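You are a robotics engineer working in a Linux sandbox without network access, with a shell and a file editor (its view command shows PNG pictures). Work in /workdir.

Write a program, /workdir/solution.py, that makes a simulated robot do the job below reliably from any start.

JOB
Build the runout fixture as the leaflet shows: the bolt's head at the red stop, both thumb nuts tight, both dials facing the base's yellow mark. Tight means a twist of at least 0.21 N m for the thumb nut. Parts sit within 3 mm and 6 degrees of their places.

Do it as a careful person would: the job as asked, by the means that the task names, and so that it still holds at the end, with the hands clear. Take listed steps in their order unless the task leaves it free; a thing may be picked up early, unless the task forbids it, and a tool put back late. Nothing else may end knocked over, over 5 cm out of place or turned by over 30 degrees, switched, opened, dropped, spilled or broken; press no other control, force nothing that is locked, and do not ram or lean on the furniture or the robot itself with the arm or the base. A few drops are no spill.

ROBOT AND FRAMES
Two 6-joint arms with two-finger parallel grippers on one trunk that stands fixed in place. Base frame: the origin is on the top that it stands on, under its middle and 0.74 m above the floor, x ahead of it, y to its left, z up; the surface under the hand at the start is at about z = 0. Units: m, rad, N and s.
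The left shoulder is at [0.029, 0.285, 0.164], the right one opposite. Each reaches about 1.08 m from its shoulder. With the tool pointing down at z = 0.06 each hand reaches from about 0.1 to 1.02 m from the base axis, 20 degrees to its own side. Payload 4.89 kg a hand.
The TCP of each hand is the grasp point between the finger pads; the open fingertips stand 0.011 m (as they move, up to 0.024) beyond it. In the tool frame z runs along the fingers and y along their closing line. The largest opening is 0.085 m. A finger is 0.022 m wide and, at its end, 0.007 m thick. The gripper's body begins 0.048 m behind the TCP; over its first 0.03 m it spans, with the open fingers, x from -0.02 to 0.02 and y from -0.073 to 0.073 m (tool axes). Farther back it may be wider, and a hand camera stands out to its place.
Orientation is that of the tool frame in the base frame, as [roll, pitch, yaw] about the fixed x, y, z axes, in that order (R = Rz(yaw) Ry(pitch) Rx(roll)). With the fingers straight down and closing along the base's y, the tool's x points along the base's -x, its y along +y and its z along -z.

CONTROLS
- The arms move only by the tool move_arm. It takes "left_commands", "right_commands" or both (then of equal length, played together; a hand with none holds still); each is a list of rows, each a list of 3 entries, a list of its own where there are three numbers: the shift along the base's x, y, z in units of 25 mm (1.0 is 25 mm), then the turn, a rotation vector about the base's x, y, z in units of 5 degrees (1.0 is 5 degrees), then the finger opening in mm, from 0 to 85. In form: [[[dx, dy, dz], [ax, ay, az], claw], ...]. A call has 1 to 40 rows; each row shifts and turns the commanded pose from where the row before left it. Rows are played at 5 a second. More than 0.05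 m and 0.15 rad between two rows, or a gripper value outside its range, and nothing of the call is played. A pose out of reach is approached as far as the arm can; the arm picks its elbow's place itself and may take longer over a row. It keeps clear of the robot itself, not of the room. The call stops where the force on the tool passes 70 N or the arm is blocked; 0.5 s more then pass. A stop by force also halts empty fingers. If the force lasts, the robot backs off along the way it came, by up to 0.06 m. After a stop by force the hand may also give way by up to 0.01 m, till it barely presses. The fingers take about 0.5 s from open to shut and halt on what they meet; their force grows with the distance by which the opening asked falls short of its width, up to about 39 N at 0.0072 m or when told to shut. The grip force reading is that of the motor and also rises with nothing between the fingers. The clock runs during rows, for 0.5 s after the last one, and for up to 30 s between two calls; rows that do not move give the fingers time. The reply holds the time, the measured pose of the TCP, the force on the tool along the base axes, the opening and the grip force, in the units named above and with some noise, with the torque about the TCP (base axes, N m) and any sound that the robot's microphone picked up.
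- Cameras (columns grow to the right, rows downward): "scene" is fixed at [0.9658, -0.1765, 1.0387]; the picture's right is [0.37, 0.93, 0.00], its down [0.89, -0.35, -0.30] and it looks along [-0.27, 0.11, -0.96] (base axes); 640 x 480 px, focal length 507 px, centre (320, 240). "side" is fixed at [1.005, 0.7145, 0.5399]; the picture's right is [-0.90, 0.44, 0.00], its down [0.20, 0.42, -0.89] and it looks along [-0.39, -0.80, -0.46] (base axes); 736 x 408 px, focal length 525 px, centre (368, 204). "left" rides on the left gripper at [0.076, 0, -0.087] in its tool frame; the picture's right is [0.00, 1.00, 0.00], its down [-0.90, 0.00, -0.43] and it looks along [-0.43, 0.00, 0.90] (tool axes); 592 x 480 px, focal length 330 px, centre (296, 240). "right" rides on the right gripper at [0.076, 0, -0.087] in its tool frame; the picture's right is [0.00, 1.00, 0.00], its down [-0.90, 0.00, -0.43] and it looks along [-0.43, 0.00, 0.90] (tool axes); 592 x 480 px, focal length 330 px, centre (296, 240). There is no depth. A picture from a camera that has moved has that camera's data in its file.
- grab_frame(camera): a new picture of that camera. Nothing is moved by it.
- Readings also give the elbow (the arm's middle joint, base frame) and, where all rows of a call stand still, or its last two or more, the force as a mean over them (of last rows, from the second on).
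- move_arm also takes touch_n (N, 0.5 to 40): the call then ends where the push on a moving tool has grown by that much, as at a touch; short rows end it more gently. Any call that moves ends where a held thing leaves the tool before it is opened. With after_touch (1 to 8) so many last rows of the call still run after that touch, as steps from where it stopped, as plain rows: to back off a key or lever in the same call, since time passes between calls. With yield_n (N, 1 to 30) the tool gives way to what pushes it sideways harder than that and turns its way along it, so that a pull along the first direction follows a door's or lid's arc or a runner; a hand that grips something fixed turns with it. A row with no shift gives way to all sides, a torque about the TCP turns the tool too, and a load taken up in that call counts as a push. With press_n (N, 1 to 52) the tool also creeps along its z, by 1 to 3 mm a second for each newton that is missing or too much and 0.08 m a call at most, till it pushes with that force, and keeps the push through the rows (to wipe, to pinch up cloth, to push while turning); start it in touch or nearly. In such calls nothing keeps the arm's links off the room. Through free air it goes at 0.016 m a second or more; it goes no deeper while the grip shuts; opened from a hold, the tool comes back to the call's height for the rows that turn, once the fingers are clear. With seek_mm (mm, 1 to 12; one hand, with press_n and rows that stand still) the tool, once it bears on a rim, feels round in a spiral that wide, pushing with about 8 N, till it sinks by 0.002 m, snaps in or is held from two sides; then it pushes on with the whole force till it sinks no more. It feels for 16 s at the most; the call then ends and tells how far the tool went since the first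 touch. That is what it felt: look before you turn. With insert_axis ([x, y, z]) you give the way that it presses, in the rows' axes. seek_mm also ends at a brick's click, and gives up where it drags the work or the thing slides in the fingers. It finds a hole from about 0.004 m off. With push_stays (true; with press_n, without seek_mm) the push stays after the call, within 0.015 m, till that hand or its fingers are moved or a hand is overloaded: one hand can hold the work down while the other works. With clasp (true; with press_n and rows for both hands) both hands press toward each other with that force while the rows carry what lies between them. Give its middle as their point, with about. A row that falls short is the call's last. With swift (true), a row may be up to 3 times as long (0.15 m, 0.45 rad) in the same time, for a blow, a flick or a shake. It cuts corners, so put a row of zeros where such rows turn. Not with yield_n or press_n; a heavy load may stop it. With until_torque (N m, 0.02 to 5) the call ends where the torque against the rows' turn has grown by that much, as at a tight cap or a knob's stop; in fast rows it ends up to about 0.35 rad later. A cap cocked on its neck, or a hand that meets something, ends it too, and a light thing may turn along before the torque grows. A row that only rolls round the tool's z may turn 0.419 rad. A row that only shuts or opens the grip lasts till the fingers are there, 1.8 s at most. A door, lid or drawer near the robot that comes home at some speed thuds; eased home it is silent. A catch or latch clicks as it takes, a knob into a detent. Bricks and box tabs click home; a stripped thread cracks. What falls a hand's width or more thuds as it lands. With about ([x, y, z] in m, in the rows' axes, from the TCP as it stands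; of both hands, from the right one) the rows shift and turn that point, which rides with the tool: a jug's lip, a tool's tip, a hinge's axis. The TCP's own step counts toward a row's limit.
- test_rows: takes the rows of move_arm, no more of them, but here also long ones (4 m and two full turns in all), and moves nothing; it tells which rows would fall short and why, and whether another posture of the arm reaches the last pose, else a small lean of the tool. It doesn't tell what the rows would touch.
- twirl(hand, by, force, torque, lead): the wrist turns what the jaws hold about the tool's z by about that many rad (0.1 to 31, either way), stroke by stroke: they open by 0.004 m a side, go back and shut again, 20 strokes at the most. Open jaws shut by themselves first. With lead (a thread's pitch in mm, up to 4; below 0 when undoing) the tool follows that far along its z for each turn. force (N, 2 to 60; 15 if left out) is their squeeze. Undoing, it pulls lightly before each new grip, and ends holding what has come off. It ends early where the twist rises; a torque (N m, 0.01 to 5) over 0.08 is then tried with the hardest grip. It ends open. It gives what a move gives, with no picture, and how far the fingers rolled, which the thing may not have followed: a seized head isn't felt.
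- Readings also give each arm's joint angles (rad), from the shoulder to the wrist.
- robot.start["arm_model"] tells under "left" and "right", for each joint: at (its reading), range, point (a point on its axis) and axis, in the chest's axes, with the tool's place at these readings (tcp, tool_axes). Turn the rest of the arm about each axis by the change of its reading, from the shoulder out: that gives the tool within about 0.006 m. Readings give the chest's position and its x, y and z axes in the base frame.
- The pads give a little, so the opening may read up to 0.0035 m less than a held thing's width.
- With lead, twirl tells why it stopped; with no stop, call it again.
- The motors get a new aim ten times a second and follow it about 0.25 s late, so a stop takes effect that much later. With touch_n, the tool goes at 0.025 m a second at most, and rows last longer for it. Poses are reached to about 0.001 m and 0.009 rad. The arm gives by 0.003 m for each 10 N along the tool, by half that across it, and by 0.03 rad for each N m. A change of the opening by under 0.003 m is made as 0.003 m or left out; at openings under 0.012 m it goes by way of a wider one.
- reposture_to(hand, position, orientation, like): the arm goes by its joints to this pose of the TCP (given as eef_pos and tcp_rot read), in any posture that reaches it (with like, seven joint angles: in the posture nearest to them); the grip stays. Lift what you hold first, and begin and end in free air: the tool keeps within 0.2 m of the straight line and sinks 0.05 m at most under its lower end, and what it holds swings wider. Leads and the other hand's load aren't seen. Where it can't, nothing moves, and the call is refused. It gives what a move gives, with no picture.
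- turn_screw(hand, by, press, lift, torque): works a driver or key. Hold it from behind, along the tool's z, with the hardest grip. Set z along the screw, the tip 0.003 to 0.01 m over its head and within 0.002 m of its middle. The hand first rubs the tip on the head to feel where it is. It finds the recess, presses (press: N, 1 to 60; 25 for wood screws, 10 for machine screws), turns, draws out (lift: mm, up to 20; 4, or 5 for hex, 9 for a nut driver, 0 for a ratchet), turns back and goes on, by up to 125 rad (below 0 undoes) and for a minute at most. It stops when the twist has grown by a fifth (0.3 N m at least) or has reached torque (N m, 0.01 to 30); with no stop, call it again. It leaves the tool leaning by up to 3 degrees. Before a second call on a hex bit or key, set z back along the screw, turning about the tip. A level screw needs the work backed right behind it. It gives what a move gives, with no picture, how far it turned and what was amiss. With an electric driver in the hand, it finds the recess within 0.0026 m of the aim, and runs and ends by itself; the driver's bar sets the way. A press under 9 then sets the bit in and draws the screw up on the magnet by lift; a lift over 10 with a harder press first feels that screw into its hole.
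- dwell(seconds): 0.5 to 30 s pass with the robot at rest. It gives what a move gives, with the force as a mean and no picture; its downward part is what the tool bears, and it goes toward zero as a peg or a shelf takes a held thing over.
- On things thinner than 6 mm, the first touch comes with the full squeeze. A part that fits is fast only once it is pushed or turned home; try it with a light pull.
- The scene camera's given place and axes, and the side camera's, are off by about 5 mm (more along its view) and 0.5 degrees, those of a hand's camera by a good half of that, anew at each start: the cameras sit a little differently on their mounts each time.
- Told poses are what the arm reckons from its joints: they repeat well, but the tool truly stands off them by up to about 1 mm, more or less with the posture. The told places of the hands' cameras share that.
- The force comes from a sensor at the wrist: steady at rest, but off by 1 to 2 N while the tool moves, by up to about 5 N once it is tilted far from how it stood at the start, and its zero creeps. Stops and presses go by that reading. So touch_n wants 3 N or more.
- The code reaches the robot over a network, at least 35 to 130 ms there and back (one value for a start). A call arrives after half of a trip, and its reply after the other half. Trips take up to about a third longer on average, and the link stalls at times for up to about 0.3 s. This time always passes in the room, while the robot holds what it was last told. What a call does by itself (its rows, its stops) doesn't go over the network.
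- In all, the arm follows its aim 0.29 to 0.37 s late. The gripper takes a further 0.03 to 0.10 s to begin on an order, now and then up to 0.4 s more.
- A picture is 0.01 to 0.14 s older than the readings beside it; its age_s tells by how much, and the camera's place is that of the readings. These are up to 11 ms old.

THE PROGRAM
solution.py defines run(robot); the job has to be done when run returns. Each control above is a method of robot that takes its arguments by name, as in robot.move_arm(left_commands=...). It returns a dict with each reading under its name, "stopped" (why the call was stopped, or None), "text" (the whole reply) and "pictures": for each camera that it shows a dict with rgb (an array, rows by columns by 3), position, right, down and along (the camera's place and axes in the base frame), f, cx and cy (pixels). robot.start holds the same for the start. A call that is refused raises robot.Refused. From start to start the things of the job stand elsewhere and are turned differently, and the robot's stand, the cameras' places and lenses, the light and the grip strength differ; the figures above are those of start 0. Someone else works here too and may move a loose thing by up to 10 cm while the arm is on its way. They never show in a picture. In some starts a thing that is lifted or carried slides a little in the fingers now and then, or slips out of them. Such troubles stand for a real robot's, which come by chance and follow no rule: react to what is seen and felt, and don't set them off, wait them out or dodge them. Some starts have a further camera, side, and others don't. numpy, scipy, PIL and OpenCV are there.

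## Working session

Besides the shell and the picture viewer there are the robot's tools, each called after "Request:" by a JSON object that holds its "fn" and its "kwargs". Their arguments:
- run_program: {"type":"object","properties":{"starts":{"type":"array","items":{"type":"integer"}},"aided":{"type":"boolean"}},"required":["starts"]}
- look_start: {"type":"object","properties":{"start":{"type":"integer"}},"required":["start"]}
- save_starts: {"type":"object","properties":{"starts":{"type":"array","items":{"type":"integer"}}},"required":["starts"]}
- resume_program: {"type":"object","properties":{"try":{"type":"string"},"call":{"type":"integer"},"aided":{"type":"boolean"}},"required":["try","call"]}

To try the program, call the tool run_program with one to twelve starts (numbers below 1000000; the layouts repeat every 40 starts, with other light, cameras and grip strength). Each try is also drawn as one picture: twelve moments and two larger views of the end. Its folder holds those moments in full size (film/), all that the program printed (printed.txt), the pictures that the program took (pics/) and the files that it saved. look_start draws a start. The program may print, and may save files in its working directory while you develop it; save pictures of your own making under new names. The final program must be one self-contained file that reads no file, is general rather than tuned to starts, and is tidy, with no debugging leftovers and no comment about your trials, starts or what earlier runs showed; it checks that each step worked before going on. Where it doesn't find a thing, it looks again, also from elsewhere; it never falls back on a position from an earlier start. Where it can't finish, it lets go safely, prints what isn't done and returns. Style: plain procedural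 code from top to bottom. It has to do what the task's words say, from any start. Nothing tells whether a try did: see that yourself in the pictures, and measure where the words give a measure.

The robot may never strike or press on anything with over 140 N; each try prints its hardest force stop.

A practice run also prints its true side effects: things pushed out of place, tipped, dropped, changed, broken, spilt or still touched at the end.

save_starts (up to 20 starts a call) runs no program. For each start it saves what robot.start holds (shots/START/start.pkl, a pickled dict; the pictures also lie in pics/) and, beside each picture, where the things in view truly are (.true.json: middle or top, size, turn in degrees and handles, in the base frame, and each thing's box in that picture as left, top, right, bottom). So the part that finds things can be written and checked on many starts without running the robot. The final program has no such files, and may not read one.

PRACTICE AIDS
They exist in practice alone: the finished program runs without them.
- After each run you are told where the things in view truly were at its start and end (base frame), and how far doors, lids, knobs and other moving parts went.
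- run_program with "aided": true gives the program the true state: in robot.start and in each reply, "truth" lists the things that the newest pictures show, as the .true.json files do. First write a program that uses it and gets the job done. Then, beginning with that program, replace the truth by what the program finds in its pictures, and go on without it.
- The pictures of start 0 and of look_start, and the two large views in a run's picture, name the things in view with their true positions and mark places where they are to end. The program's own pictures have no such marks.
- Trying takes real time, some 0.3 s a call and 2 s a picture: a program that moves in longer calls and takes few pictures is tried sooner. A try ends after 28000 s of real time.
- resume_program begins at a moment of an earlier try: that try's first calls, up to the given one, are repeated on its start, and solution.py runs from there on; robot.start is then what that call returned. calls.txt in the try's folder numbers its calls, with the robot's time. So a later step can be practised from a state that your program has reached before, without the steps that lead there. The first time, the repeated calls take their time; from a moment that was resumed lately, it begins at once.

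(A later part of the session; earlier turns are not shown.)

```bash
cd /workdir; cat src/h_plan.py src/j_job.py
```

```text
# ---------------------------------------------------------------- choosing grips

EASY = 3


@lru_cache(None)
def grips(name):
    """The ways to grip a part: for each turn of the tool in the part's frame, the tool's places, the firmest first."""
    sort, ways = KINDS[name], []
    offsets = lattice([0] if name == "nut" else np.arange(-12, 13, 3), [0], np.r_[-2:6, 6:20:2]) * MM
    for held in sort.holds:
        middle = held.patch.mean(0)
        for lean, flip in lattice(np.arange(0, 360, 7.5), [0, 180] if len(sort.turns) == 1 else [0]):
            turn = held.place @ spin(Y, lean) @ DOWN @ spin(Z, flip)
            local = ((held.patch - middle) @ turn[:3, :3])[None] - offsets[:, None]
            covered, after_sliding = (((abs(local[..., 0]) < 11.1 * MM) & (local[..., 2] < end * MM)).mean(1) for end in (0.1, -6.9))
            costs = held.cost + 2.5 * (1 - covered) + 0.8 * (1 - after_sliding) + 15 * abs(offsets[:, 0]) + 15 * offsets[:, 2]
            origins = middle + (offsets - fingertip(held.width) * MM * Z) @ turn[:3, :3].T
            skin = sort.model.skin[::5] @ turn[:3, :3]
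            behind = skin[abs(skin[:, 0] - middle @ turn[:3, 0]) < 35 * MM, 2].min() - origins @ turn[:3, 2]
            places = [(costs[i], moved(turn, origins[i])) for i in np.argsort(costs) if covered[i] > 0.4 and behind[i] > -45 * MM]
            skin = apply(inverse(places[0][1]), sort.model.skin[::5]) if places else None
            if places and all(depth_in(solid, skin).max() < MM for solid in fingers(held.width + 16, held.width)):
                ways.append(Record(turn=turn, width=held.width, places=places, origins=np.array([p[:3, 3] for _, p in places])))
    return ways


def tilt(pose):
    return np.degrees(np.arccos(np.clip(-pose[..., 2, 2], -1, 1)))


def way_out(pose):
    """The direction nearest to straight up in which open fingers slide off what they held."""
    return unit(Z - pose[2, 1] * pose[:3, 1])


def maybe_free(room, pose, way):
    """A rough test of all the places of one way to grip a part at this pose: where might the hand have room?"""
    key = pose.round(4).tobytes(), id(way)
    if key not in room.known:
        points = hand_points(min(85, way.width + 6), way.width)[::13] @ (pose @ way.turn)[:3, :3].T
        cloud = (apply(pose, way.origins)[:, None] + points).reshape(-1, 3)
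        room.known[key] = (cloud[:, 2] > room.heights[1][map_cells(cloud)] + MM).reshape(len(way.origins), -1).all(1)
    return room.known[key]


def hand_ease(room, pose, width):
    """What it costs to have the hand at this pose (more where it is tight), and how far it may open there."""
    key = pose.round(4).tobytes(), width
    if key not in room.known:
        room.known[key] = np.inf, 0
        for cost, margin, spare in (1.6, 1, 6), (0.8, 3, 8), (0.3, 3, 14), (0, 6, 16):
            points = apply(pose, hand_points(min(85, width + spare), width))
            if headroom(room, points, margin) < 1.4 * MM or headroom(room, points + 20 * MM * way_out(pose), margin) < 0:
                break
            room.known[key] = cost, min(85, width + spare)
    return room.known[key]


def arm_ease(room, pose, arm):
    """What it costs to have the arm at this pose, and its joint angles there."""
    key = pose.round(4).tobytes(), arm.name
    if key not in room.known:
        angles = solve(arm, pose)
        clearance = -1 if angles is None else arm_clearance(arm, room, angles)
        room.known[key] = (np.inf, arm.zero) if clearance < -15 * MM else (
            60 * max(0, 15 * MM - clearance) + 200 * max(0, -clearance) + max(0, abs(angles[-1]) - 2.6)
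            + 20 * max(0, -arm.side * (arm.bench @ pose)[1, 3] - 0.22) + 2 * failures(room, arm, pose), angles)
    return room.known[key]


def reaches(arm, pose):
    return all(solve(arm, moved(pose, height * Z)) is not None for height in (0, 0.08))


def plan_carry(room, arms, name, pose, goals, extras, most_tilt, limit=np.inf):
    """The easiest way to take a part from a pose to one of the goals, each with its extra cost; None if there is none."""
    starts, goals, options = pose @ np.array(KINDS[name].alike), np.array(goals), []
    for way in grips(name):
        taking, leaving = starts @ way.turn, goals @ way.turn
        ending = np.where(tilt(leaving) < most_tilt + 1, (tilt(leaving) / 50) ** 2 + extras, np.inf)
        for k in np.flatnonzero(tilt(taking) < 65) if ending.min() < np.inf else ():
            turning = np.arccos(np.clip((leaving[:, :3, :3] * taking[k, :3, :3]).sum((1, 2)) / 2 - 0.5, -1, 1))
            for arm in arms:
                least = ((tilt(taking[k]) / 50) ** 2 + 2 * max(0, -arm.side * pose[1, 3])
                         + 0.12 * norm(gap(arm.pose, taking[k])[1]) + ending + 0.12 * turning)
                options.append((least.min() + way.places[0][0], least, way, starts[k], arm))
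    best = None
    for lowest, least, way, start, arm in sorted(options, key=lambda option: option[0]):
        for k in np.flatnonzero(maybe_free(room, start, way)) if lowest < limit else ():
            firmness, grip = way.places[k]
            reach, angles = arm_ease(room, start @ way.places[0][1], arm)
            spent = firmness + reach + 0.12 * max(0, abs(angles - arm.angles).max() - np.pi)
            for end in np.argsort(least):
                if least[end] + spent >= limit:
                    break
                if maybe_free(room, goals[end], way)[k]:
                    there, final = arm_ease(room, goals[end] @ way.places[0][1], arm)
                    cost = least[end] + spent + there + 0.3 * max(0, abs(final - angles).max() - np.pi)
                    tight, opening = hand_ease(room, start @ grip, way.width) if cost < limit else (np.inf, 0)
                    cramped, release = hand_ease(room, goals[end] @ grip, way.width) if cost + tight < limit else (np.inf, 0)
                    if cost + tight + cramped < limit and reaches(arm, start @ grip) and reaches(arm, goals[end] @ grip):
                        best = Record(cost=cost + tight + cramped, arm=arm, start=start, grip=grip, width=way.width,
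                                      opening=opening, release=release, goal=goals[end], choice=end)
                        limit = best.cost - 0.03
    return best


def free_spots(room, part):
    """A few points on the mat with much room about them."""
    space = cv2.distanceTransform(np.uint8(room.heights[3] < (MAT_TOP + 1) * MM), cv2.DIST_L2, 5)
    spots = lattice(*(steps(low + 40, high - 40, 10) for low, high in MAT), [MAT_TOP]) * MM
    worth = np.minimum(space[map_cells(spots)], 70) - 60 * norm(spots - part.pose[:3, 3]) - 30 * abs(spots[:, 1])
    chosen = []
    for spot in spots[np.argsort(-worth)]:
        if len(chosen) < 4 and all(norm(spot - other) > 0.06 for other in chosen + [part.pose[:3, 3]]):
            chosen.append(spot)
    return chosen


def free_places(room, part):
    """Poses for the part at the free spots, in each way that it can lie."""
    sort = KINDS[part.name]
    places = [resting(sort.model, frame(spot) @ spin(Z, yaw) @ frame(turn=turn_between(rest, Z)), MAT_TOP)
              for spot in free_spots(room, part) for rest in sort.rests for yaw in range(0, 360, 30)]
    return [place for place in places if headroom(room, apply(place, sort.model.skin), 6) > -MM]


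def plan_step(room, arms, part, goals, most_tilt):
    """The next carry on a part's way to one of the goals: straight there, or to a free place for a new grip.
    With no goals, the part is only to be taken out of the way."""
    direct = plan_carry(room, arms, part.name, part.pose, goals, 0, most_tilt) if len(goals) else None
    places = [] if direct and direct.cost < EASY + 1 + tilt(direct.goal @ direct.grip) / 30 else free_places(room, part)
    later = np.array([EASY + 5 * (1 - place[2, 2]) * (part.name != "dial") for place in places])
    settled = (later > EASY + 1) | (len(goals) == 0)
    for count in range(25 if places else 0):
        aside = plan_carry(room, arms, part.name, part.pose, places, later + 20 * (count == 24) * ~settled, 60,
                           direct.cost if direct else np.inf)
        if aside is None:
            break
        if settled[aside.choice]:
            aside.final = False
            return aside
        onward = plan_carry(room, arms, part.name, aside.goal, goals, 0, most_tilt)
        later[aside.choice] += max(0, (onward.cost if onward else 12) - 1 - most_tilt / 40)
        settled[aside.choice] = True
    if direct:
        direct.final = True
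    return direct


# ---------------------------------------------------------------- the job

MOST_ROUNDS = 100


def loose(job, name=None):
    return [t for t in job.things if name in (None, t.name) and t.state == "loose"]


def steps_left(job):
    return [(name, goal) for name, goal in STEPS if not any(t.state == "set" and t.pose is goal for t in job.things)]


def tick_off(job):
    """Counts a step as done once its part has been seen in place and, if it is a nut, felt to be tight."""
    for name, goal in steps_left(job):
        for part in [t for t in loose(job, name) if is_at(t, goal) and (t.tight or name != "nut")][:1]:
            part.pose, part.state = goal, "set"
            job.sweeps = 0


def arm_for(job, point):
    return job.arms[int(point[1] > 0)] if abs(point[1]) > 0.1 else min(job.arms, key=lambda arm: arm.parked)


def look_around(job, point, yaw):
    """Looks for the lost parts within a hand's breadth of a point, on the table and on the fixture."""
    arm = arm_for(job, point)
    spot = np.r_[np.clip(point[:2], TABLE_LOW + 0.1, TABLE_HIGH - 0.1), 0]
    views = close_views(job, arm, spot, yaw * arm.side, 270) + close_views(job, arm, spot, (yaw - 90) * arm.side, 270)
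    identify(job, views, spot[:2] - 0.16, spot[:2] + 0.16, (0, MAT_TOP, BASE_TOP))
    identify(job, views, np.array([-0.06, -0.17]), np.array([0.06, 0.17]), (42, 56, 70, 112))


def look_everywhere(job, aside):
    views = [view for arm in job.arms for view in sweep(job, arm, aside)]
    identify(job, views, floors=(0, MAT_TOP, BASE_TOP))


def look_for_lost(job):
    """Makes the next search for a lost part: about the point where it was, or all over the table."""
    (point, variation), *job.searches = job.searches
    if point is None:
        look_everywhere(job, variation)
    else:
        look_around(job, point, variation)
    if not missing(job, job.doubted[-1].name):
        job.searches = []


def inspect(job):
    """Looks again at the fitted parts that no later one covers; one that is out of place counts as loose again."""
    fitted = [t for _, goal in STEPS for t in job.things if t.pose is goal]
    for number, part in enumerate(fitted):
        goal = part.pose
        if all(norm(apply(t.pose, t.model.skin)[:, :2] - goal[:2, 3]).min() > 2 * MM for t in fitted[number + 1:]):
            arm = arm_for(job, goal[:3, 3])
            locate(job, arm, part, 45 * arm.side)
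            if is_at(part, goal):
                part.pose = goal
            else:
                part.state = "loose"


def burden(job, part):
    """A loose part that lies over this one, or None."""
    own = apply(part.pose, part.model.skin[::3])
    below = cKDTree(own[:, :2])
    for other in near(loose(job), part.pose[:3, 3], part.model.radius, part):
        points = apply(other.pose, other.model.skin[::3])
        over = below.query(points[:, :2])[0] < 1.5 * MM
        under = cKDTree(points[:, :2]).query(own[:, :2])[0] < 1.5 * MM
        if over.sum() > 5 and points[over, 2].mean() > own[under, 2].mean() + 2 * MM:
            return other
    return None


def on_base(part):
    return (abs(apply(part.pose, part.model.skin)[:, :2]) < np.array([40, 150]) * MM).all(1).any()


def next_part(job, name, goal):
    """The part to move next and its goals. Dials are stood on their posts first, where they can be gripped from above;
    what lies on the base or on a wanted part is taken out of the way."""
    lying = [dial for dial in loose(job, "dial") if dial.pose[2, 2] < 0.9]
    strays = [t for t in loose(job) if t.name != name and on_base(t)]
    part = min(lying or strays or loose(job, name),
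               key=lambda t: norm(gap(t.pose, goal)[0]) - t.pose[2, 2] ** 2 + 5 * bool(burden(job, t)) - 2 * on_base(t))
    if burden(job, part):
        return burden(job, part), [], 0
    if lying:
        posts = [home for home in KINDS["dial"].homes if not overlaps("dial", home, others_than(job, part))]
        return part, [post @ turn for post in posts for turn in (EYE, spin(Z, 180))], 60
    return part, [] if strays else [goal @ turn for turn in KINDS[name].turns], 0


def advance(job, name, goal):
    """Does the next thing that helps this step on; where the fingers have no room, that is to move a neighbour."""
    part, goals, most_tilt = next_part(job, name, goal)
    if carry(job, part, goals, most_tilt):
        return
    neighbours = sorted(near(loose(job), part.pose[:3, 3], part.model.radius + 0.05, part),
                        key=lambda t: norm(gap(t.pose, part.pose)[0]) + (t.name == "dial" and t.pose[2, 2] > 0.9))
    for group in [[t] for t in neighbours] + [neighbours]:
        if plan_step(room_map(job, part, *group), job.arms, part, goals, most_tilt) and any(carry(job, t, []) for t in group):
            return
    raise forget(job, part, "leaves no room for the fingers")


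def set_down(job, arm):
    """Lays what the hand holds on a free part of the mat, if the grip allows in a way in which it lies still."""
    room, part = room_map(job), arm.load
    part.pose = aimed(arm) @ inverse(arm.grip)
    still = [place @ turn for place in free_places(room, part) for turn in KINDS[part.name].alike]
    as_held = [resting(part.model, moved(part.pose, spot - part.pose[:3, 3]), MAT_TOP) for spot in free_spots(room, part)]
    for places, lift in (still, 0), (as_held, 10):
        poses = [shift(0, 0, lift) @ place @ arm.grip for place in places]
        for pose in sorted((pose for pose in poses if tilt(pose) < 62), key=lambda pose: norm(np.r_[gap(arm.pose, pose)])):
            ease, opening = hand_ease(room, pose, round(arm.width))
            if ease < 1 and arm_ease(room, pose, arm)[0] < 1.5:
                travel(job, arm, moved(clear_above(room, pose, carried_points(arm), Z), 30 * MM * Z))
                move(job, arm, [moved(pose, -15 * MM * Z)], stride=4, touch_n=4)
                let_go(job, arm, opening)
                return locate(job, arm, part, heading(arm.pose))
    raise Stuck(f"there is no room to lay the {part.name} down")


def recover(job):
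    """After a mishap: raises the hand at work and sets down what it holds."""
    for arm in job.arms:
        if not arm.parked and arm.pose[2, 3] < 0.22:
            higher = moved(aimed(arm), min(0.07, 0.22 - arm.pose[2, 3]) * Z)
            move(job, arm, [clear_above(room_map(job), higher, carried_points(arm), Z)], stride=10)
        if arm.load:
            set_down(job, arm)


def work(job):
    """Does one round of work. Tells whether the fixture is finished."""
    tick_off(job)
    left = steps_left(job)
    if len(STEPS) - len(left) >= LAST_STEP: return True  # dev
    if job.searches:
        lost_at = job.doubted[-1].pose[:3, 3]
        job.disturbed |= job.doubted[-1].state == "held" and (abs(lost_at[:2]) < (0.12, 0.23)).all()
        look_for_lost(job)
    elif job.disturbed or not left:
        job.disturbed = False
        inspect(job)
        return not steps_left(job)
    elif loose(job, left[0][0]):
        advance(job, *left[0])
    elif job.sweeps < 4:
        job.sweeps += 1
        look_everywhere(job, (0.06, 0.03, -0.03, 0)[job.sweeps - 1])
    else:
        raise Stuck(f"a {left[0][0]} cannot be found")
    checkpoint(job)  # dev
    return False


def build(job):
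    """Works through the steps in the leaflet's order, trying again where something goes wrong."""
    shaken = False
    for _ in range(MOST_ROUNDS):
        try:
            if shaken:
                recover(job)
                shaken = False
            if work(job):
                return
        except (Trouble, job.robot.Refused) as trouble:
            print(f"Trying again: {trouble}.")
            setback(job)  # dev
            shaken = True
    raise Stuck("too much went wrong")


def stand_clear(job):
    """Lays down what a hand still holds and draws both arms back."""
    for _ in range(3):
        try:
            recover(job)
            for arm in job.arms:
                park(job, arm)
            for arm in job.arms:
                park(job, arm, 0.35, 0.29)
            return
        except (Trouble, Stuck, job.robot.Refused) as trouble:
            print(f"Could not stand clear: {trouble}.")


def run(robot):
    job = Record(robot=robot, arms=[make_arm(robot.start, "right", -1), make_arm(robot.start, "left", 1)],
                 things=[], clutter=[], doubted=[], shunned=[], searches=[], sweeps=0, disturbed=False)
    try:
        survey(job)
        build(job)
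    except (Trouble, Stuck, robot.Refused) as trouble:
        print(f"Stopped: {trouble}.")
    stand_clear(job)
    finished(job)  # dev
    left = [name for name, _ in steps_left(job)]
    print("Not fitted: " + ", ".join(left) + "." if left else "The fixture is built.")
```

```bash
cd /workdir; cat src/i_carry.py src/dev_hooks.py; cat build.py; cat show.sh
```

```text
# ---------------------------------------------------------------- carrying one part

SINK = [0, 0, -1]
NUT_TORQUE = 0.3
PUSHED = ("dowel", "stop", "column")
WASHER_DROP = 6
SLIDING = np.eye(6)[[0, 2, 4]]


def close_views(job, arm, point, yaw, height=175):
    """Near views of a point, from both sides and from behind."""
    eyes = apply(frame(point) @ spin(Z, yaw), np.array([(-0.1, -0.37, 1), (-0.1, 0.37, 1), (-0.6, 0, 0.95)]) * height * MM)
    if norm(eyes[1] - arm.pose[:3, 3]) < norm(eyes[0] - arm.pose[:3, 3]):
        eyes = eyes[[1, 0, 2]]
    return [view for view in (look_from(job, arm, eye, yaw) for eye in eyes) if view]


def locate(job, arm, part, yaw):
    """Corrects the poses of a part and of its loose neighbours from near by."""
    views = close_views(job, arm, part.pose[:3, 3], yaw, 230 if part.model.radius > 0.08 else 175)
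    for other in sorted(near(job.things, part.pose[:3, 3], 0.05), key=lambda t: t is part):
        if other is part or other.state == "loose" and len(views_of(views, other.pose[:3, 3])) == 3:
            pose, score = fit_part(other.name, other.pose, views, others_than(job, other), thorough=other is part)
            note("located", other.name, pose, other.pose, score)  # dev
            if score > KINDS[other.name].sure:
                other.pose = pose
            elif other is part:
                raise forget(job, part, "is not where it was")


def across_ray(view, pose, by):
    return norm(np.cross(by, unit(pose[:3, 3] - view.pose[:3, 3])))


def still_there(job, arm, part):
    """Whether one picture from where the hand is shows the part at its pose."""
    view = take_view(job, arm)
    pose, score = fit(part.model, part.pose, [view], near(others_than(job, part), part.pose[:3, 3], 0.05), (3, 2, 1.5, 1))
    note("glance", part.name, pose, part.pose, score)  # dev
    return score > KINDS[part.name].sure - 0.08 and across_ray(view, pose, gap(pose, part.pose)[0]) < 2 * MM


def clear_above(room, pose, points, way):
    """The pose drawn back along the way till the points are well above everything."""
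    while headroom(room, apply(pose, points), 3) < 8 * MM:
        pose = moved(pose, 2 * MM * way)
    return pose


def height_over(arm, pose):
    return arm.pose[2, 3] - pose[2, 3]


def take(job, part, plan):
    """Grips a part and notes how it looks between the fingers."""
    arm, grasp = plan.arm, plan.start @ plan.grip
    hover = clear_above(room_map(job), grasp, hand_points(plan.opening, 0), way_out(grasp))
    travel(job, arm, hover, plan.opening, rest=1)
    if not still_there(job, arm, part):
        raise forget(job, part, "has been moved")
    if part.name == "washer":
        move(job, arm, [moved(grasp, -4 * MM * Z)], stride=3, touch_n=4)
    else:
        move(job, arm, [grasp], stride=5, touch_n=6)
    if height_over(arm, grasp) > 2.5 * MM:
        job.shunned.append((arm.name, grasp))
        raise forget(job, part, "could not be reached: the fingers met something")
    move(job, arm, [], 0, rest=2)
    if abs(arm.width - plan.width) > 3.5:
        width = arm.width
        job.shunned.append((arm.name, grasp))
        move(job, arm, [], plan.opening, rest=1)
        raise forget(job, part, f"was missed: the fingers shut to {width:.0f} mm")
    arm.load, arm.grip_width, part.state = part, arm.width, "held"
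    arm.grip = plan.grip @ frame(apply(inverse(grasp), arm.pose[:3, 3]) * [1, 0, 1])
    view = take_view(job, arm)
    arm.snapshot = snapshot(view, part.model, view.pose @ inverse(arm.grip @ arm.mount), near(job.things, part.pose[:3, 3], 0.03))


def slid_poses(held, turns):
    return [moved(shift(x, 0, z) @ held, turn=np.radians(turn) * Y) for x, z, turn in lattice((0, -4, 4), (0, 4, 8), turns)]


def part_in_hand(view, held, look):
    """Where a part is in the tool frame, judging by its look when it was gripped, and how well that fits."""
    best, score = held, fit(look, held, [view], (), (1,), SLIDING)[1]
    for turns, freedom, surer in ((0,), SLIDING[:2], 0.06), ((-16, -8, 0, 8, 16), SLIDING, 0.1):
        pose, rival = best_fit(look, slid_poses(held, turns), [view], freedom=freedom)
        if rival > score + surer:
            best, score = pose, rival
    return best, score


def dial_in_hand(view, held):
    """The same for a dial, which can also roll between the pads: only its stem and its cap show that."""
    by_rim = abs(held[1, 0]) < 0.5
    freedom = SLIDING[:2 + by_rim]
    pose, _ = best_fit(DIAL, slid_poses(held, (0, -10, 10) if by_rim else (0,)), [view], freedom=freedom)
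    rolling = np.r_[0, 0, 0, pose[:3, 0]][None]
    rolls = [(*fit(STEM, pose @ spin(X, roll), [view], (), (1.5, 1), rolling), abs(roll)) for roll in range(-15, 16)]
    rolled, score, _ = max(rolls, key=lambda found: found[1] - 0.004 * found[2])
    pose, score = fit(DIAL, rolled if score > 0.235 else pose, [view], (), (1.5, 1, 1), np.vstack([freedom, rolling]))
    return pose if norm(apply(pose, DIAL.corners) - apply(held, DIAL.corners)).max() > 1.5 * MM else held, score - 0.1


def has_slid(job, arm):
    """Looks at the part between the fingers and corrects the grip if it has slid along the pads or turned on them."""
    view, held = take_view(job, arm), inverse(arm.grip)
    view.pose = arm.mount
    pose, score = dial_in_hand(view, held) if arm.load.name == "dial" else part_in_hand(view, held, arm.snapshot)
    note("slide", arm.load.name, pose, held, score)  # dev
    if score < 0.2:
        raise Trouble(f"the {arm.load.name} lies askew in the fingers")
    arm.grip = inverse(pose)
    return pose is not held


def let_go(job, arm, opening):
    """Opens the fingers and draws them off."""
    part, here = arm.load, arm.pose
    part.pose, part.state, arm.load = here @ inverse(arm.grip), "loose", None
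    move(job, arm, [], opening, rest=2)
    move(job, arm, [clear_above(room_map(job), aimed(arm), hand_points(opening, 0), way_out(here))], stride=12, rest=1)


def lower(job, arm, target):
    """Lowers the held part till it touches."""
    move(job, arm, [moved(target, -3 * MM * Z)], stride=4, touch_n=4)
    note("lowered", arm.load.name, arm.pose, target, 0)  # dev


def tap_in(job, arm, target, depth):
    """Where a dial's plunger has met the rim of its hole, taps round about till it sinks in. Tells whether it did."""
    for x, y in np.vstack([circle(7, sides=6), circle(14, sides=10)]):
        if height_over(arm, target) < depth - 6 * MM:
            return True
        spot = shift(x, y, 0) @ target
        move(job, arm, [moved(arm.pose, 5 * MM * Z), moved(spot, (height_over(arm, target) + 5 * MM) * Z)], rest=1)
        lower(job, arm, spot)
    return False


def put(job, plan):
    """Lifts the held part, brings it to its goal and lets go once it is felt to be in place."""
    arm, part, room = plan.arm, plan.arm.load, room_map(job)
    depth = -headroom(room, apply(plan.goal, part.model.skin), 1)
    inserted = depth > 4 * MM
    goal = shift(0, 1.8 * (part.name == "bolt" and inserted), 0) @ plan.goal
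    move(job, arm, [moved(aimed(arm), 25 * MM * Z)], stride=8)
    for _ in range(5):
        travel(job, arm, clear_above(room, goal @ arm.grip, carried_points(arm), Z), rest=1)
        if has_slid(job, arm):
            continue
        if inserted and part.name == "nut" and abs(inverse(arm.grip)[0, 3]) > 2 * MM:
            raise Trouble("the nut is held off its axis")
        target = goal @ arm.grip
        lower(job, arm, target)
        if not inserted or part.name in ("nut", "bolt"):
            break
        if (part.name != "dial" or tap_in(job, arm, target, depth)) and slide_in(job, arm, target, depth):
            break
    else:
        job.shunned.append((arm.name, goal @ arm.grip))
        raise Trouble(f"the {part.name} does not go into its place")
    if inserted and part.name == "nut":
        tighten(job, arm, target)
    if inserted and part.name == "bolt":
        move(job, arm, [moved(plan.goal @ arm.grip, height_over(arm, target) * Z)], rest=1)
    let_go(job, arm, plan.release)
    if inserted and part.name in PUSHED:
        push_home(job, arm, part, plan.goal)


def slide_in(job, arm, target, depth):
    """Presses the held part down, feeling round for the hole where it bears on a rim. Tells whether it went in."""
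    mouth, sinking = min(depth - 2.5 * MM, 12 * MM), True
    force = 16 if arm.load.name == "dowel" else 9
    for _ in range(6):
        before = height_over(arm, target)
        if before < (1.5 * MM if sinking else mouth):
            break
        if sinking:
            move(job, arm, [], rest=8, press_n=force, yield_n=1.5, insert_axis=SINK)
            note("pressed", arm.load.name, arm.pose, target, 0)  # dev
            sinking = before - 4 * MM > height_over(arm, target) > 3 * MM
        else:
            move(job, arm, [], rest=2, press_n=force, seek_mm=5, insert_axis=SINK)
            note("sought", arm.load.name, arm.pose, target, 0)  # dev
            if height_over(arm, target) > before - 4 * MM:
                break
    went_in = height_over(arm, target) < mouth
    move(job, arm, [arm.pose])
    return went_in


def top_press(part, goal, hand):
    """The hand's pose when its shut fingertips rest on the part at its goal."""
    return moved(hand, goal[:3, 3] + (part.model.corners[:, 2].max() + fingertip(0) * MM) * Z - hand[:3, 3])


def push_home(job, arm, part, goal):
    """Presses on the part's top with the shut fingertips till it is at its height."""
    home = top_press(part, goal, aimed(arm))
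    move(job, arm, [moved(home, height_over(arm, home) * Z)], 0, rest=1)
    move(job, arm, [home], stride=4, touch_n=4)
    for force in range(20, 53, 8):
        before = height_over(arm, home)
        move(job, arm, [], rest=7, press_n=force, yield_n=1.5)
        note("pushed", part.name, arm.pose, home, force)  # dev
        if before - 0.3 * MM < height_over(arm, home) < 1.5 * MM:
            break
    part.pose = moved(goal, height_over(arm, home) * Z)
    move(job, arm, [moved(arm.pose, 15 * MM * Z)], 28, stride=12, rest=1)


def twirl(job, arm, by):
    reply = job.robot.twirl(hand=arm.name, by=by, force=15, torque=NUT_TORQUE * (1 if by > 0 else 2), lead=1.5 * np.sign(by))
    read(arm, reply)
    arm.aim = arm.told
    note(f"twirled {reply['fingers rolled']} {reply['stopped']} w{arm.width}", "nut", arm.pose, arm.pose, 0)  # dev
    return reply["stopped"] or ""


def tighten(job, arm, target):
    """Screws the held nut down and notes whether the torque was reached."""
    for _ in range(5):
        stopped = twirl(job, arm, 31)
        if stopped or height_over(arm, target) < -4 * MM:
            break
    arm.load.tight = "torque asked" in stopped


def finish(job, part, plan):
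    """Drives home a part that already stands in its place. A nut that went tight too early is first eased back."""
    arm = plan.arm
    if part.name == "nut":
        take(job, part, plan)
        if part.tight:
            twirl(job, arm, -7)
        tighten(job, arm, plan.goal @ arm.grip)
        let_go(job, arm, plan.release)
    else:
        travel(job, arm, moved(top_press(part, plan.goal, plan.goal @ plan.grip), 25 * MM * Z), 0)
        push_home(job, arm, part, plan.goal)


def is_at(part, goal):
    if KINDS[part.name].round:
        return norm(gap(part.pose, goal)[0]) < 2.6 * MM and abs(part.pose[:3, 2] @ goal[:3, 2]) > np.cos(np.radians(10))
    if part.name == "bolt":
        return norm(gap(part.pose, goal)[0]) < 2.6 * MM and degrees_between(part.pose[:3, 1], goal[:3, 1]) < 5
    misses = [gap(part.pose @ turn, goal) for turn in KINDS[part.name].alike]
    return any(norm(by) < 2.6 * MM and norm(turn) < np.radians(5) for by, turn in misses)


def confirm(job, arm, part, goal):
    """Makes sure by sight where a part lies that has just been let go."""
    if not (is_at(part, goal) and still_there(job, arm, part)):
        locate(job, arm, part, heading(arm.pose))


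def carry(job, part, goals, most_tilt=0):
    """Takes a part one step toward one of the goals, or out of the way if there are none. Tells whether it found a way."""
    drop = shift(0, 0, WASHER_DROP * (part.name == "washer"))
    goals = [drop @ goal for goal in goals]
    plan = plan_step(room_map(job, part), job.arms, part, goals, most_tilt)
    if plan:
        locate(job, plan.arm, part, heading(plan.start @ plan.grip))
        plan = plan_step(room_map(job, part), [plan.arm], part, goals, most_tilt)
    if not plan:
        return False
    print("plan", part.name, plan.arm.name, plan.final, round(plan.cost, 1), tilt(plan.start @ plan.grip).round(), tilt(plan.goal @ plan.grip).round(), plan.width, plan.opening, plan.release, (inverse(plan.grip)[:3, 3] * 1000).round())  # dev
    if plan.final and part.name in (*PUSHED, "nut") and is_started(part.pose, plan.goal):
        finish(job, part, plan)
    else:
        take(job, part, plan)
        put(job, plan)
    if plan.final and part.name == "washer":
        part.pose = plan.goal = inverse(drop) @ plan.goal
    confirm(job, plan.arm, part, plan.goal)
    return True




# ---- development hooks
import pickle as _pickle, base64 as _b64, time as _time, traceback as _tb, builtins as _bi, resource as _res, os as _os
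np.set_printoptions(suppress=True, linewidth=220, precision=1)
_S = Record(calls=0, views=[], time=0, truth=None, setbacks=0, log=None, last=None)


def print(*a):
    _S.log = _S.log or open("log.txt", "w")
    line = " ".join(str(x) for x in a)
    _S.log.write(line + "\n"); _S.log.flush()
    if line.startswith(("Stopped", "Not fitted", "The fix", "END", "Traceback", "Could not")):
        _bi.print(line[-600:])


class _Counted:
    def __init__(self, robot):
        self.robot, self.start, self.Refused = robot, robot.start, robot.Refused

    def __getattr__(self, name):
        def call(**k):
            _S.calls += 1
            r = getattr(self.robot, name)(**k)
            _S.time = r.get("time", _S.time)
            _S.truth = r.get("truth", _S.truth)
            _S.last = r
            return r
        return call


def trace(job, arm, reply, rows, options):
    short = norm(gap(arm.aim, arm.told)[0]) > 4 * MM
    if options or reply["stopped"] or VERBOSE or short:
        extra = reply["text"] if VERBOSE > 1 or "seek_mm" in options or short and not options else ""
        extra = " ".join(l for l in extra.split("\n") if not l.startswith(("left_", "right_", "chest", "time")))
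        print(f"  #{_S.calls} t{_S.time:.0f} {arm.name[0]} n{len(rows)} {options} at{arm.pose[:3, 3] * 1000} err{gap(arm.aim, arm.told)[0] * 1000} F{arm.force} T{arm.torque * 100} g{arm.squeeze} w{arm.width:.1f} {reply['stopped'] or ''} {extra}")


def note(what, name, pose, was, score):
    by, turn = gap(was, pose)
    print(f"  #{_S.calls} t{_S.time:.0f} {what} {name} at{pose[:3, 3] * 1000} d{by * 1000} r{np.degrees(turn)} s{score:.2f}" + (f" up{pose[2, :3]}" if what == "found" else ""))


def _things(job):
    return [(t.name, t.pose, t.state) for t in job.things if t.name != "holder"]


def keep_view(job, arm, view):
    _S.views.append(dict(call=_S.calls, arm=arm.name, told=view.told, f=view.f, centre=view.centre, width=arm.width, grip=arm.grip if arm.load else None,
                         load=arm.load and arm.load.name, bench=arm.bench, mount=arm.mount, things=_things(job), truth=_S.truth))


def checkpoint(job):
    tick_off(job)
    state = dict(calls=_S.calls, things=_things(job), tight=[t.tight for t in job.things if t.name != "holder"], clutter=job.clutter, searches=job.searches,
                 doubted=[(t.name, t.pose, t.state) for t in job.doubted], shunned=job.shunned, arms=[{k: v for k, v in vars(a).items() if k != "load"} for a in job.arms])
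    _pickle.dump(state, open(f"state{_S.calls}.pkl", "wb"))
    _pickle.dump(_S.views, open("views.pkl", "wb"))
    print(f"CHECKPOINT call {_S.calls} done {len(STEPS) - len(steps_left(job))} t{_S.time:.0f} cpu{_time.process_time():.0f} missing {[n for n in KINDS if missing(job, n)]}")


def restore(job):
    if not STATE:
        return None
    state = _pickle.loads(_b64.b64decode(STATE))
    _S.calls = state["calls"]
    job.clutter, job.searches, job.shunned = state["clutter"], state.get("searches", []), state.get("shunned", [])
    job.doubted = [thing(n, KINDS[n].model, p, s) for n, p, s in state.get("doubted", [])]
    job.things = [thing("holder", m, p, "fixed") for m, p in HOLDERS] + [thing(n, LEAFLET if n == "leaflet" else KINDS[n].model, p, s) for n, p, s in state["things"]]
    job.arms = [Record(load=None, **a) for a in state["arms"]]
    for t in job.things:
        if t.state == "set":
            t.tight = True
            t.pose = min((g for n, g in STEPS if n == t.name), key=lambda g: norm(gap(g, t.pose)[0]))
    return True


_make_arm, _run, _survey, _tighten = make_arm, run, survey, tighten


def make_arm(start, name, side):
    return None if STATE else _make_arm(start, name, side)


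def survey(job):
    if QUICK:
        for name, goal in STEPS:
            if name == "nut":
                goal[2, 3] += 7.5 * MM
    if not restore(job):
        _survey(job)
        checkpoint(job)


def tighten(job, arm, target):
    if not QUICK:
        return _tighten(job, arm, target)
    twirl(job, arm, 5)
    arm.load.tight = True


def setback(job):
    _S.setbacks += 1
    print(f"   (at #{_S.calls} t{_S.time:.0f})")
    if _S.setbacks > MOST_SETBACKS:
        raise Stuck("dev: too many setbacks")


def truths(r, job):
    T = r.get("truth")
    if not T:
        return []
    T = T["things"] if isinstance(T, dict) else T
    back = inverse(job.arms[0].bench)
    yaw = np.degrees(gap(EYE, job.arms[0].bench)[1][2])
    return [(t["name"], apply(back, np.array(t["centre"])) * 1000, t.get("tilt"), round((t.get("yaw") or 0) - yaw)) for t in T if "centre" in t]


def finished(job):
    if "truth" in job.robot.start:
        for t in truths(job.robot.grab_frame(camera="scene"), job):
            print("TRUE", *t)


def run(robot):
    try:
        _run(_Counted(robot))
    except Exception:
        print(_tb.format_exc())
    _pickle.dump(_S.views, open("views.pkl", "wb"))
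    print(f"END call {_S.calls} t{_S.time:.0f} cpu{_time.process_time():.0f} setbacks {_S.setbacks} mem {_res.getrusage(0).ru_maxrss // 1000} cores {_os.cpu_count()}")
"""build.py [final] [state=runs/X/stateN.pkl] [last=N] [verbose=N] [extra=file]"""
import sys,glob,base64,re
a=dict((x.split('=')+[1])[:2] for x in sys.argv[1:])
s=''.join(open(f).read() for f in sorted(glob.glob('/workdir/src/[a-z]_*.py')))
if 'final' in a:
    s=''.join(l for l in s.splitlines(True) if not l.rstrip().endswith('# dev'))
else:
    st=base64.b64encode(open(a['state'],'rb').read()) if 'state' in a else None
    s+=open('/workdir/src/dev_hooks.py').read()+f"\nVERBOSE={a.get('verbose',0)}\nMOST_SETBACKS={a.get('setbacks',4)}\nQUICK={a.get('quick',0)}\nLAST_STEP={a.get('last',99)}\nSTATE={st!r}\n"
    if 'extra' in a: s+=open(a['extra']).read()
compile(s,'solution.py','exec'); open('/workdir/solution.py','w').write(s); print(s.count('\n'),'lines')
#!/bin/bash
d=${1:-$(ls -dt runs/* | head -1)}
grep -v "n[0-9]* {} .*w[0-9.]*  *$" $(ls $d/log.txt $d/printed.txt 2>/dev/null | head -1) | sed 's/; the commanded pose.*got//; s/stopped in row \([0-9]*\) (\w* hand)/STOP\1/g; s/; the commanded pose is now the measured one//g; s/\w* joints allow[^]]*]//; s/the force on the tool changed by as much as was asked/touch/; s/it sank and bears again, or is held from two sides/sank/g; s/the \w* tool went since the first touch/went/; s/, .insert_axis.: \[0, 0, -1\]//' | tr -s ' ' | cut -c1-${2:-220}
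```

```bash
cd /workdir; for s in 2 8 14 6 7 12 5 9; do echo "== $s"; grep -n "Trying\|END\|Stopped\|(at #" runs/020_start$s/log.txt | cut -c1-200 | head -40; done; cat runs/020_start1/log.txt | tail -3; ls runs/020_start1
```

```text
== 2
107:Trying again: the dowel slipped out of the fingers.
108:   (at #209 t403)
153:Trying again: the riser is not where it was.
154:   (at #293 t546)
239:Trying again: the column has turned in the fingers.
240:   (at #466 t842)
242:Trying again: the column has turned in the fingers.
243:   (at #467 t844)
247:Trying again: the column is not where it was.
248:   (at #478 t861)
334:Trying again: the dial does not go into its place.
335:   (at #655 t1210)
338:Trying again: the dial is not where it was.
339:   (at #666 t1227)
410:Trying again: the dial does not go into its place.
411:   (at #784 t1452)
414:Trying again: the dial is not where it was.
415:   (at #795 t1470)
463:END call 893 t1664 cpu223 setbacks 9 mem 654 cores 2
== 8
291:Trying again: the dial lies askew in the fingers.
292:   (at #534 t1006)
295:Trying again: the dial is not where it was.
296:   (at #545 t1025)
339:Trying again: the dial is not where it was.
340:   (at #641 t1224)
380:END call 770 t1476 cpu241 setbacks 3 mem 654 cores 2
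== 14
313:END call 646 t1198 cpu160 setbacks 0 mem 655 cores 2
== 6
317:END call 587 t1045 cpu173 setbacks 0 mem 653 cores 2
== 7
222:Trying again: the bolt has been moved.
223:   (at #403 t727)
360:END call 672 t1244 cpu204 setbacks 1 mem 647 cores 2
== 12
319:END call 585 t1065 cpu144 setbacks 0 mem 646 cores 2
== 5
200:Trying again: the bolt has been moved.
201:   (at #375 t690)
286:Trying again: the left arm did not get there (there is no free way).
287:   (at #541 t990)
290:Trying again: the left arm did not get there (there is no free way).
291:   (at #548 t1003)
294:Trying again: the left arm did not get there (there is no free way).
295:   (at #555 t1016)
298:Trying again: the left arm did not get there (there is no free way).
299:   (at #562 t1028)
302:Trying again: the left arm did not get there (there is no free way).
303:   (at #569 t1042)
306:Trying again: the left arm did not get there (there is no free way).
307:   (at #576 t1055)
310:Trying again: the left arm did not get there (there is no free way).
311:   (at #583 t1068)
314:Trying again: the left arm did not get there (there is no free way).
315:   (at #590 t1080)
318:Trying again: the left arm did not get there (there is no free way).
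319:   (at #597 t1093)
322:Trying again: the left arm did not get there (there is no free way).
323:   (at #604 t1107)
324:Stopped: dev: too many setbacks.
342:END call 610 t1121 cpu242 setbacks 11 mem 654 cores 2
== 9
2:Stopped: the left arm did not get there (stopped in row 8 (left hand): the arm was blocked; the commanded pose is now the measured one).
20:END call 6 t10 cpu1 setbacks 0 mem 170 cores 2
calibrated right [0.4 0.1 0. ] [-3.3  1.3  2.7  3.6 -5.5  1.5] 0.7010994112762126
calls.txt
film
film.png
log.txt
pics
printed.txt
solution.py
```

```bash
cd /workdir; cat dev.py; cat tv.py; cat ed.py
```

```text
import glob,pickle,time,tools,sys
exec(''.join(open(f).read() for f in sorted(glob.glob('/workdir/src/[a-j]_*.py'))))
MOUNT0=np.eye(4); MOUNT0[:3,:3]=Rotation.from_matrix(np.array([[0,1,0],[-.9025,0,-.4305],[-.4305,0,.9025]]).T).as_matrix(); MOUNT0[:3,3]=[.0763,0,-.0874]
BL=[np.array([[-1,.15],[1,.15],[1,1],[-1,1]])]
def toolpose(p):
    t=tools.camT(p['pic'])@inverse(MOUNT0); t[:3,:3]=Rotation.from_matrix(t[:3,:3]).as_matrix(); t[:3,3]=p['r'][p['cam']+'_eef_pos']; return t
def dataset(n,verbose=False):
    P=pickle.load(open(f'/workdir/data/{n}.pkl','rb')); out=[]; bases={}
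    for h in('right','left'):
        Q=[p for p in P if p['cam']==h]; T=[toolpose(p) for p in Q]; V=[make_view(p['pic'],t@MOUNT0,BL) for p,t in zip(Q,T)]
        low=np.array([.25,-.4]); vol=edge_volume(V[:1],low,np.array([.7,.4]),.035)
        c=search(BASE,[spin(Z,a) for a in range(-20,21,2)],vol,low,1)[0]
        c,s=fit(BASE,c,V[:1],freedom=np.eye(6)[[0,1,5]])
        idx=[i for i,p in enumerate(Q) if p['tag'] in('base',)]
        m,b,sc=calibrate([V[i] for i in idx],[T[i] for i in idx],MOUNT0,c)
        if verbose: print(n,h,np.round(c[:3,3]*1000,1),round(s,2),np.round(b[:3,3]*1000,1),np.round(np.degrees(gap(EYE,b)[1][2]),2),np.round(np.r_[gap(MOUNT0,m)]*1000,1),round(sc,2))
        for v,t,p in zip(V,T,Q): v.pose=inverse(b)@t@m; v.tag=p['tag']; v.hand=h
        out+=V; bases[h]=b
    return out,bases
def draw(v,things,sc=2,im=None):
    if im is None: im=cv2.resize(v.rgb,None,fx=sc,fy=sc,interpolation=cv2.INTER_CUBIC)
    for m,pose in things:
        for p in project(v,visible_edges(v,m,pose)[:,:3]): cv2.circle(im,(int(round((p[0]+.5)*sc-.5)),int(round((p[1]+.5)*sc-.5))),int(sc>1),(0,255,0),-1)
    return im
def crop(v,m,pose,size=240,r=None,over=True):
    r=r or m.radius*1.3+.008; p=project(v,pose[:3,3]); R=r*v.f/norm(v.pose[:3,3]-pose[:3,3]); k=size/2/R
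    im=cv2.warpAffine(v.rgb,np.array([[k,0,size/2-p[0]*k],[0,k,size/2-p[1]*k]]),(size,size),flags=cv2.INTER_CUBIC)
    if over:
        for q in (project(v,visible_edges(v,m,pose)[:,:3])-p)*k+size/2: cv2.circle(im,(int(round(q[0])),int(round(q[1]))),1,(0,255,0),-1)
    return im
SETS=[1,3,40,42,44,45,46,47,48,49,51,54]
def world(n):
    th,cl,B=pickle.load(open(f'/workdir/tmp/world{n}.pkl','rb')); r=tools.load(n%40)
    job=Record(things=[thing('holder',m,p,'fixed') for m,p in HOLDERS]+[thing(k,LEAFLET,p,'fixed') if k=='leaflet' else thing(k,KINDS[k].model,p,'loose') for k,p in th],clutter=cl,shunned=[],doubted=[],arms=[make_arm(r,'right',-1),make_arm(r,'left',1)])
    for a in job.arms: a.bench=B[a.name]
    return job
GOALS=[('dowel',shift(x,y,35)) for y in(-62,62) for x in(-20,20)]+[('riser',shift(0,y,36)@spin(Z,90)) for y in(-62,62)]+[('vee',shift(0,y,56)@spin(Z,90)) for y in(-62,62)]+[('stop',shift(0,-100,50)),('bolt',shift(0,-8,66.8))]+[('column',shift(0,y,73)) for y in(-130,130)]+[('bridge',shift(0,0,106))]+[('washer',shift(0,y,117.5)) for y in(-130,130)]+[('nut',shift(0,y,124)) for y in(-130,130)]+[('dial',shift(0,y,143.5)) for y in(-33,33)]
from PIL import Image
import os
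def runviews(run,calls=None):
    D=pickle.load(open(f'/workdir/runs/{run}/views.pkl','rb')); out={}
    fs=sorted([f for f in glob.glob(f'/workdir/runs/{run}/pics/*.png') if f.endswith(('left.png','right.png'))],key=lambda f:int(os.path.basename(f).split('_')[0]))[-len(D):]
    for d,f in zip(D,fs):
        assert d['arm'] in f
        if calls is not None and not (calls(d) if callable(calls) else d['call'] in calls): continue
        corners=[apply(inverse(d['mount']),s.corners) for s in fingers(round(d['width'])+2,round(d['width']))]
        v=make_view(dict(rgb=np.array(Image.open(f))[...,:3].copy(),f=d['f'],cx=d['centre'][0]+.5,cy=d['centre'][1]+.5),inverse(d['bench'])@d['told']@d['mount'],[c[:,:2]/np.maximum(c[:,2:],.01) for c in corners])
        v.open[-50:]=0; v.d=Record(**d); v.call=d['call']; out[d['call']]=v
    return out
def things_of(v): return [thing('holder',m,p,'fixed') for m,p in HOLDERS]+[thing(n,LEAFLET if n=='leaflet' else KINDS[n].model,p,s) for n,p,s in v.d.things]
def note(*a): pass
np.set_printoptions(suppress=True,linewidth=200,precision=1)
def load_state(f):
    s=pickle.load(open(f,'rb'))
    job=Record(things=[thing('holder',m,p,'fixed') for m,p in HOLDERS]+[thing(n,LEAFLET if n=='leaflet' else KINDS[n].model,p,st) for n,p,st in s['things']],clutter=s['clutter'],arms=[Record(load=None,**a) for a in s['arms']],shunned=[],doubted=[])
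    return job
"""tv.py run call,call,... [name] [r]: crops with model overlay around a part (or held load)"""
from dev import *
run=sys.argv[1]; calls=[]
for c in sys.argv[2].split(','):
    a=c.split('-'); calls+=range(int(a[0]),int(a[-1])+1)
V=runviews(run,set(calls)); ims=[]
for c,v in V.items():
    T=[(t.model,t.pose) for t in things_of(v) if t.state in('loose','set')]
    if v.d.load: T.append((KINDS[v.d.load].model,v.pose@inverse(v.d.grip@v.d.mount)))
    im=draw(v,T if 'raw' not in sys.argv else [],1,v.rgb.copy()); cv2.putText(im,str(c),(5,20),0,.7,(255,255,0),2); ims.append(im[:430])
n=3 if len(ims)>4 else 2
while len(ims)%n: ims.append(ims[0]*0)
Image.fromarray(np.vstack([np.hstack(ims[i:i+n]) for i in range(0,len(ims),n)])).save('tmp/a.png'); print(list(V))
def sub(f,a,b,cnt=1):
    f='/workdir/src/'+f if '/' not in f else f
    s=open(f).read(); assert a in s,(f,a); open(f,'w').write(s.replace(a,b,cnt))
def between(f,a,b,new):
    f='/workdir/src/'+f if '/' not in f else f
    s=open(f).read(); i=s.index(a); j=s.index(b,i+1) if b else len(s); open(f,'w').write(s[:i]+new+s[j:])
```

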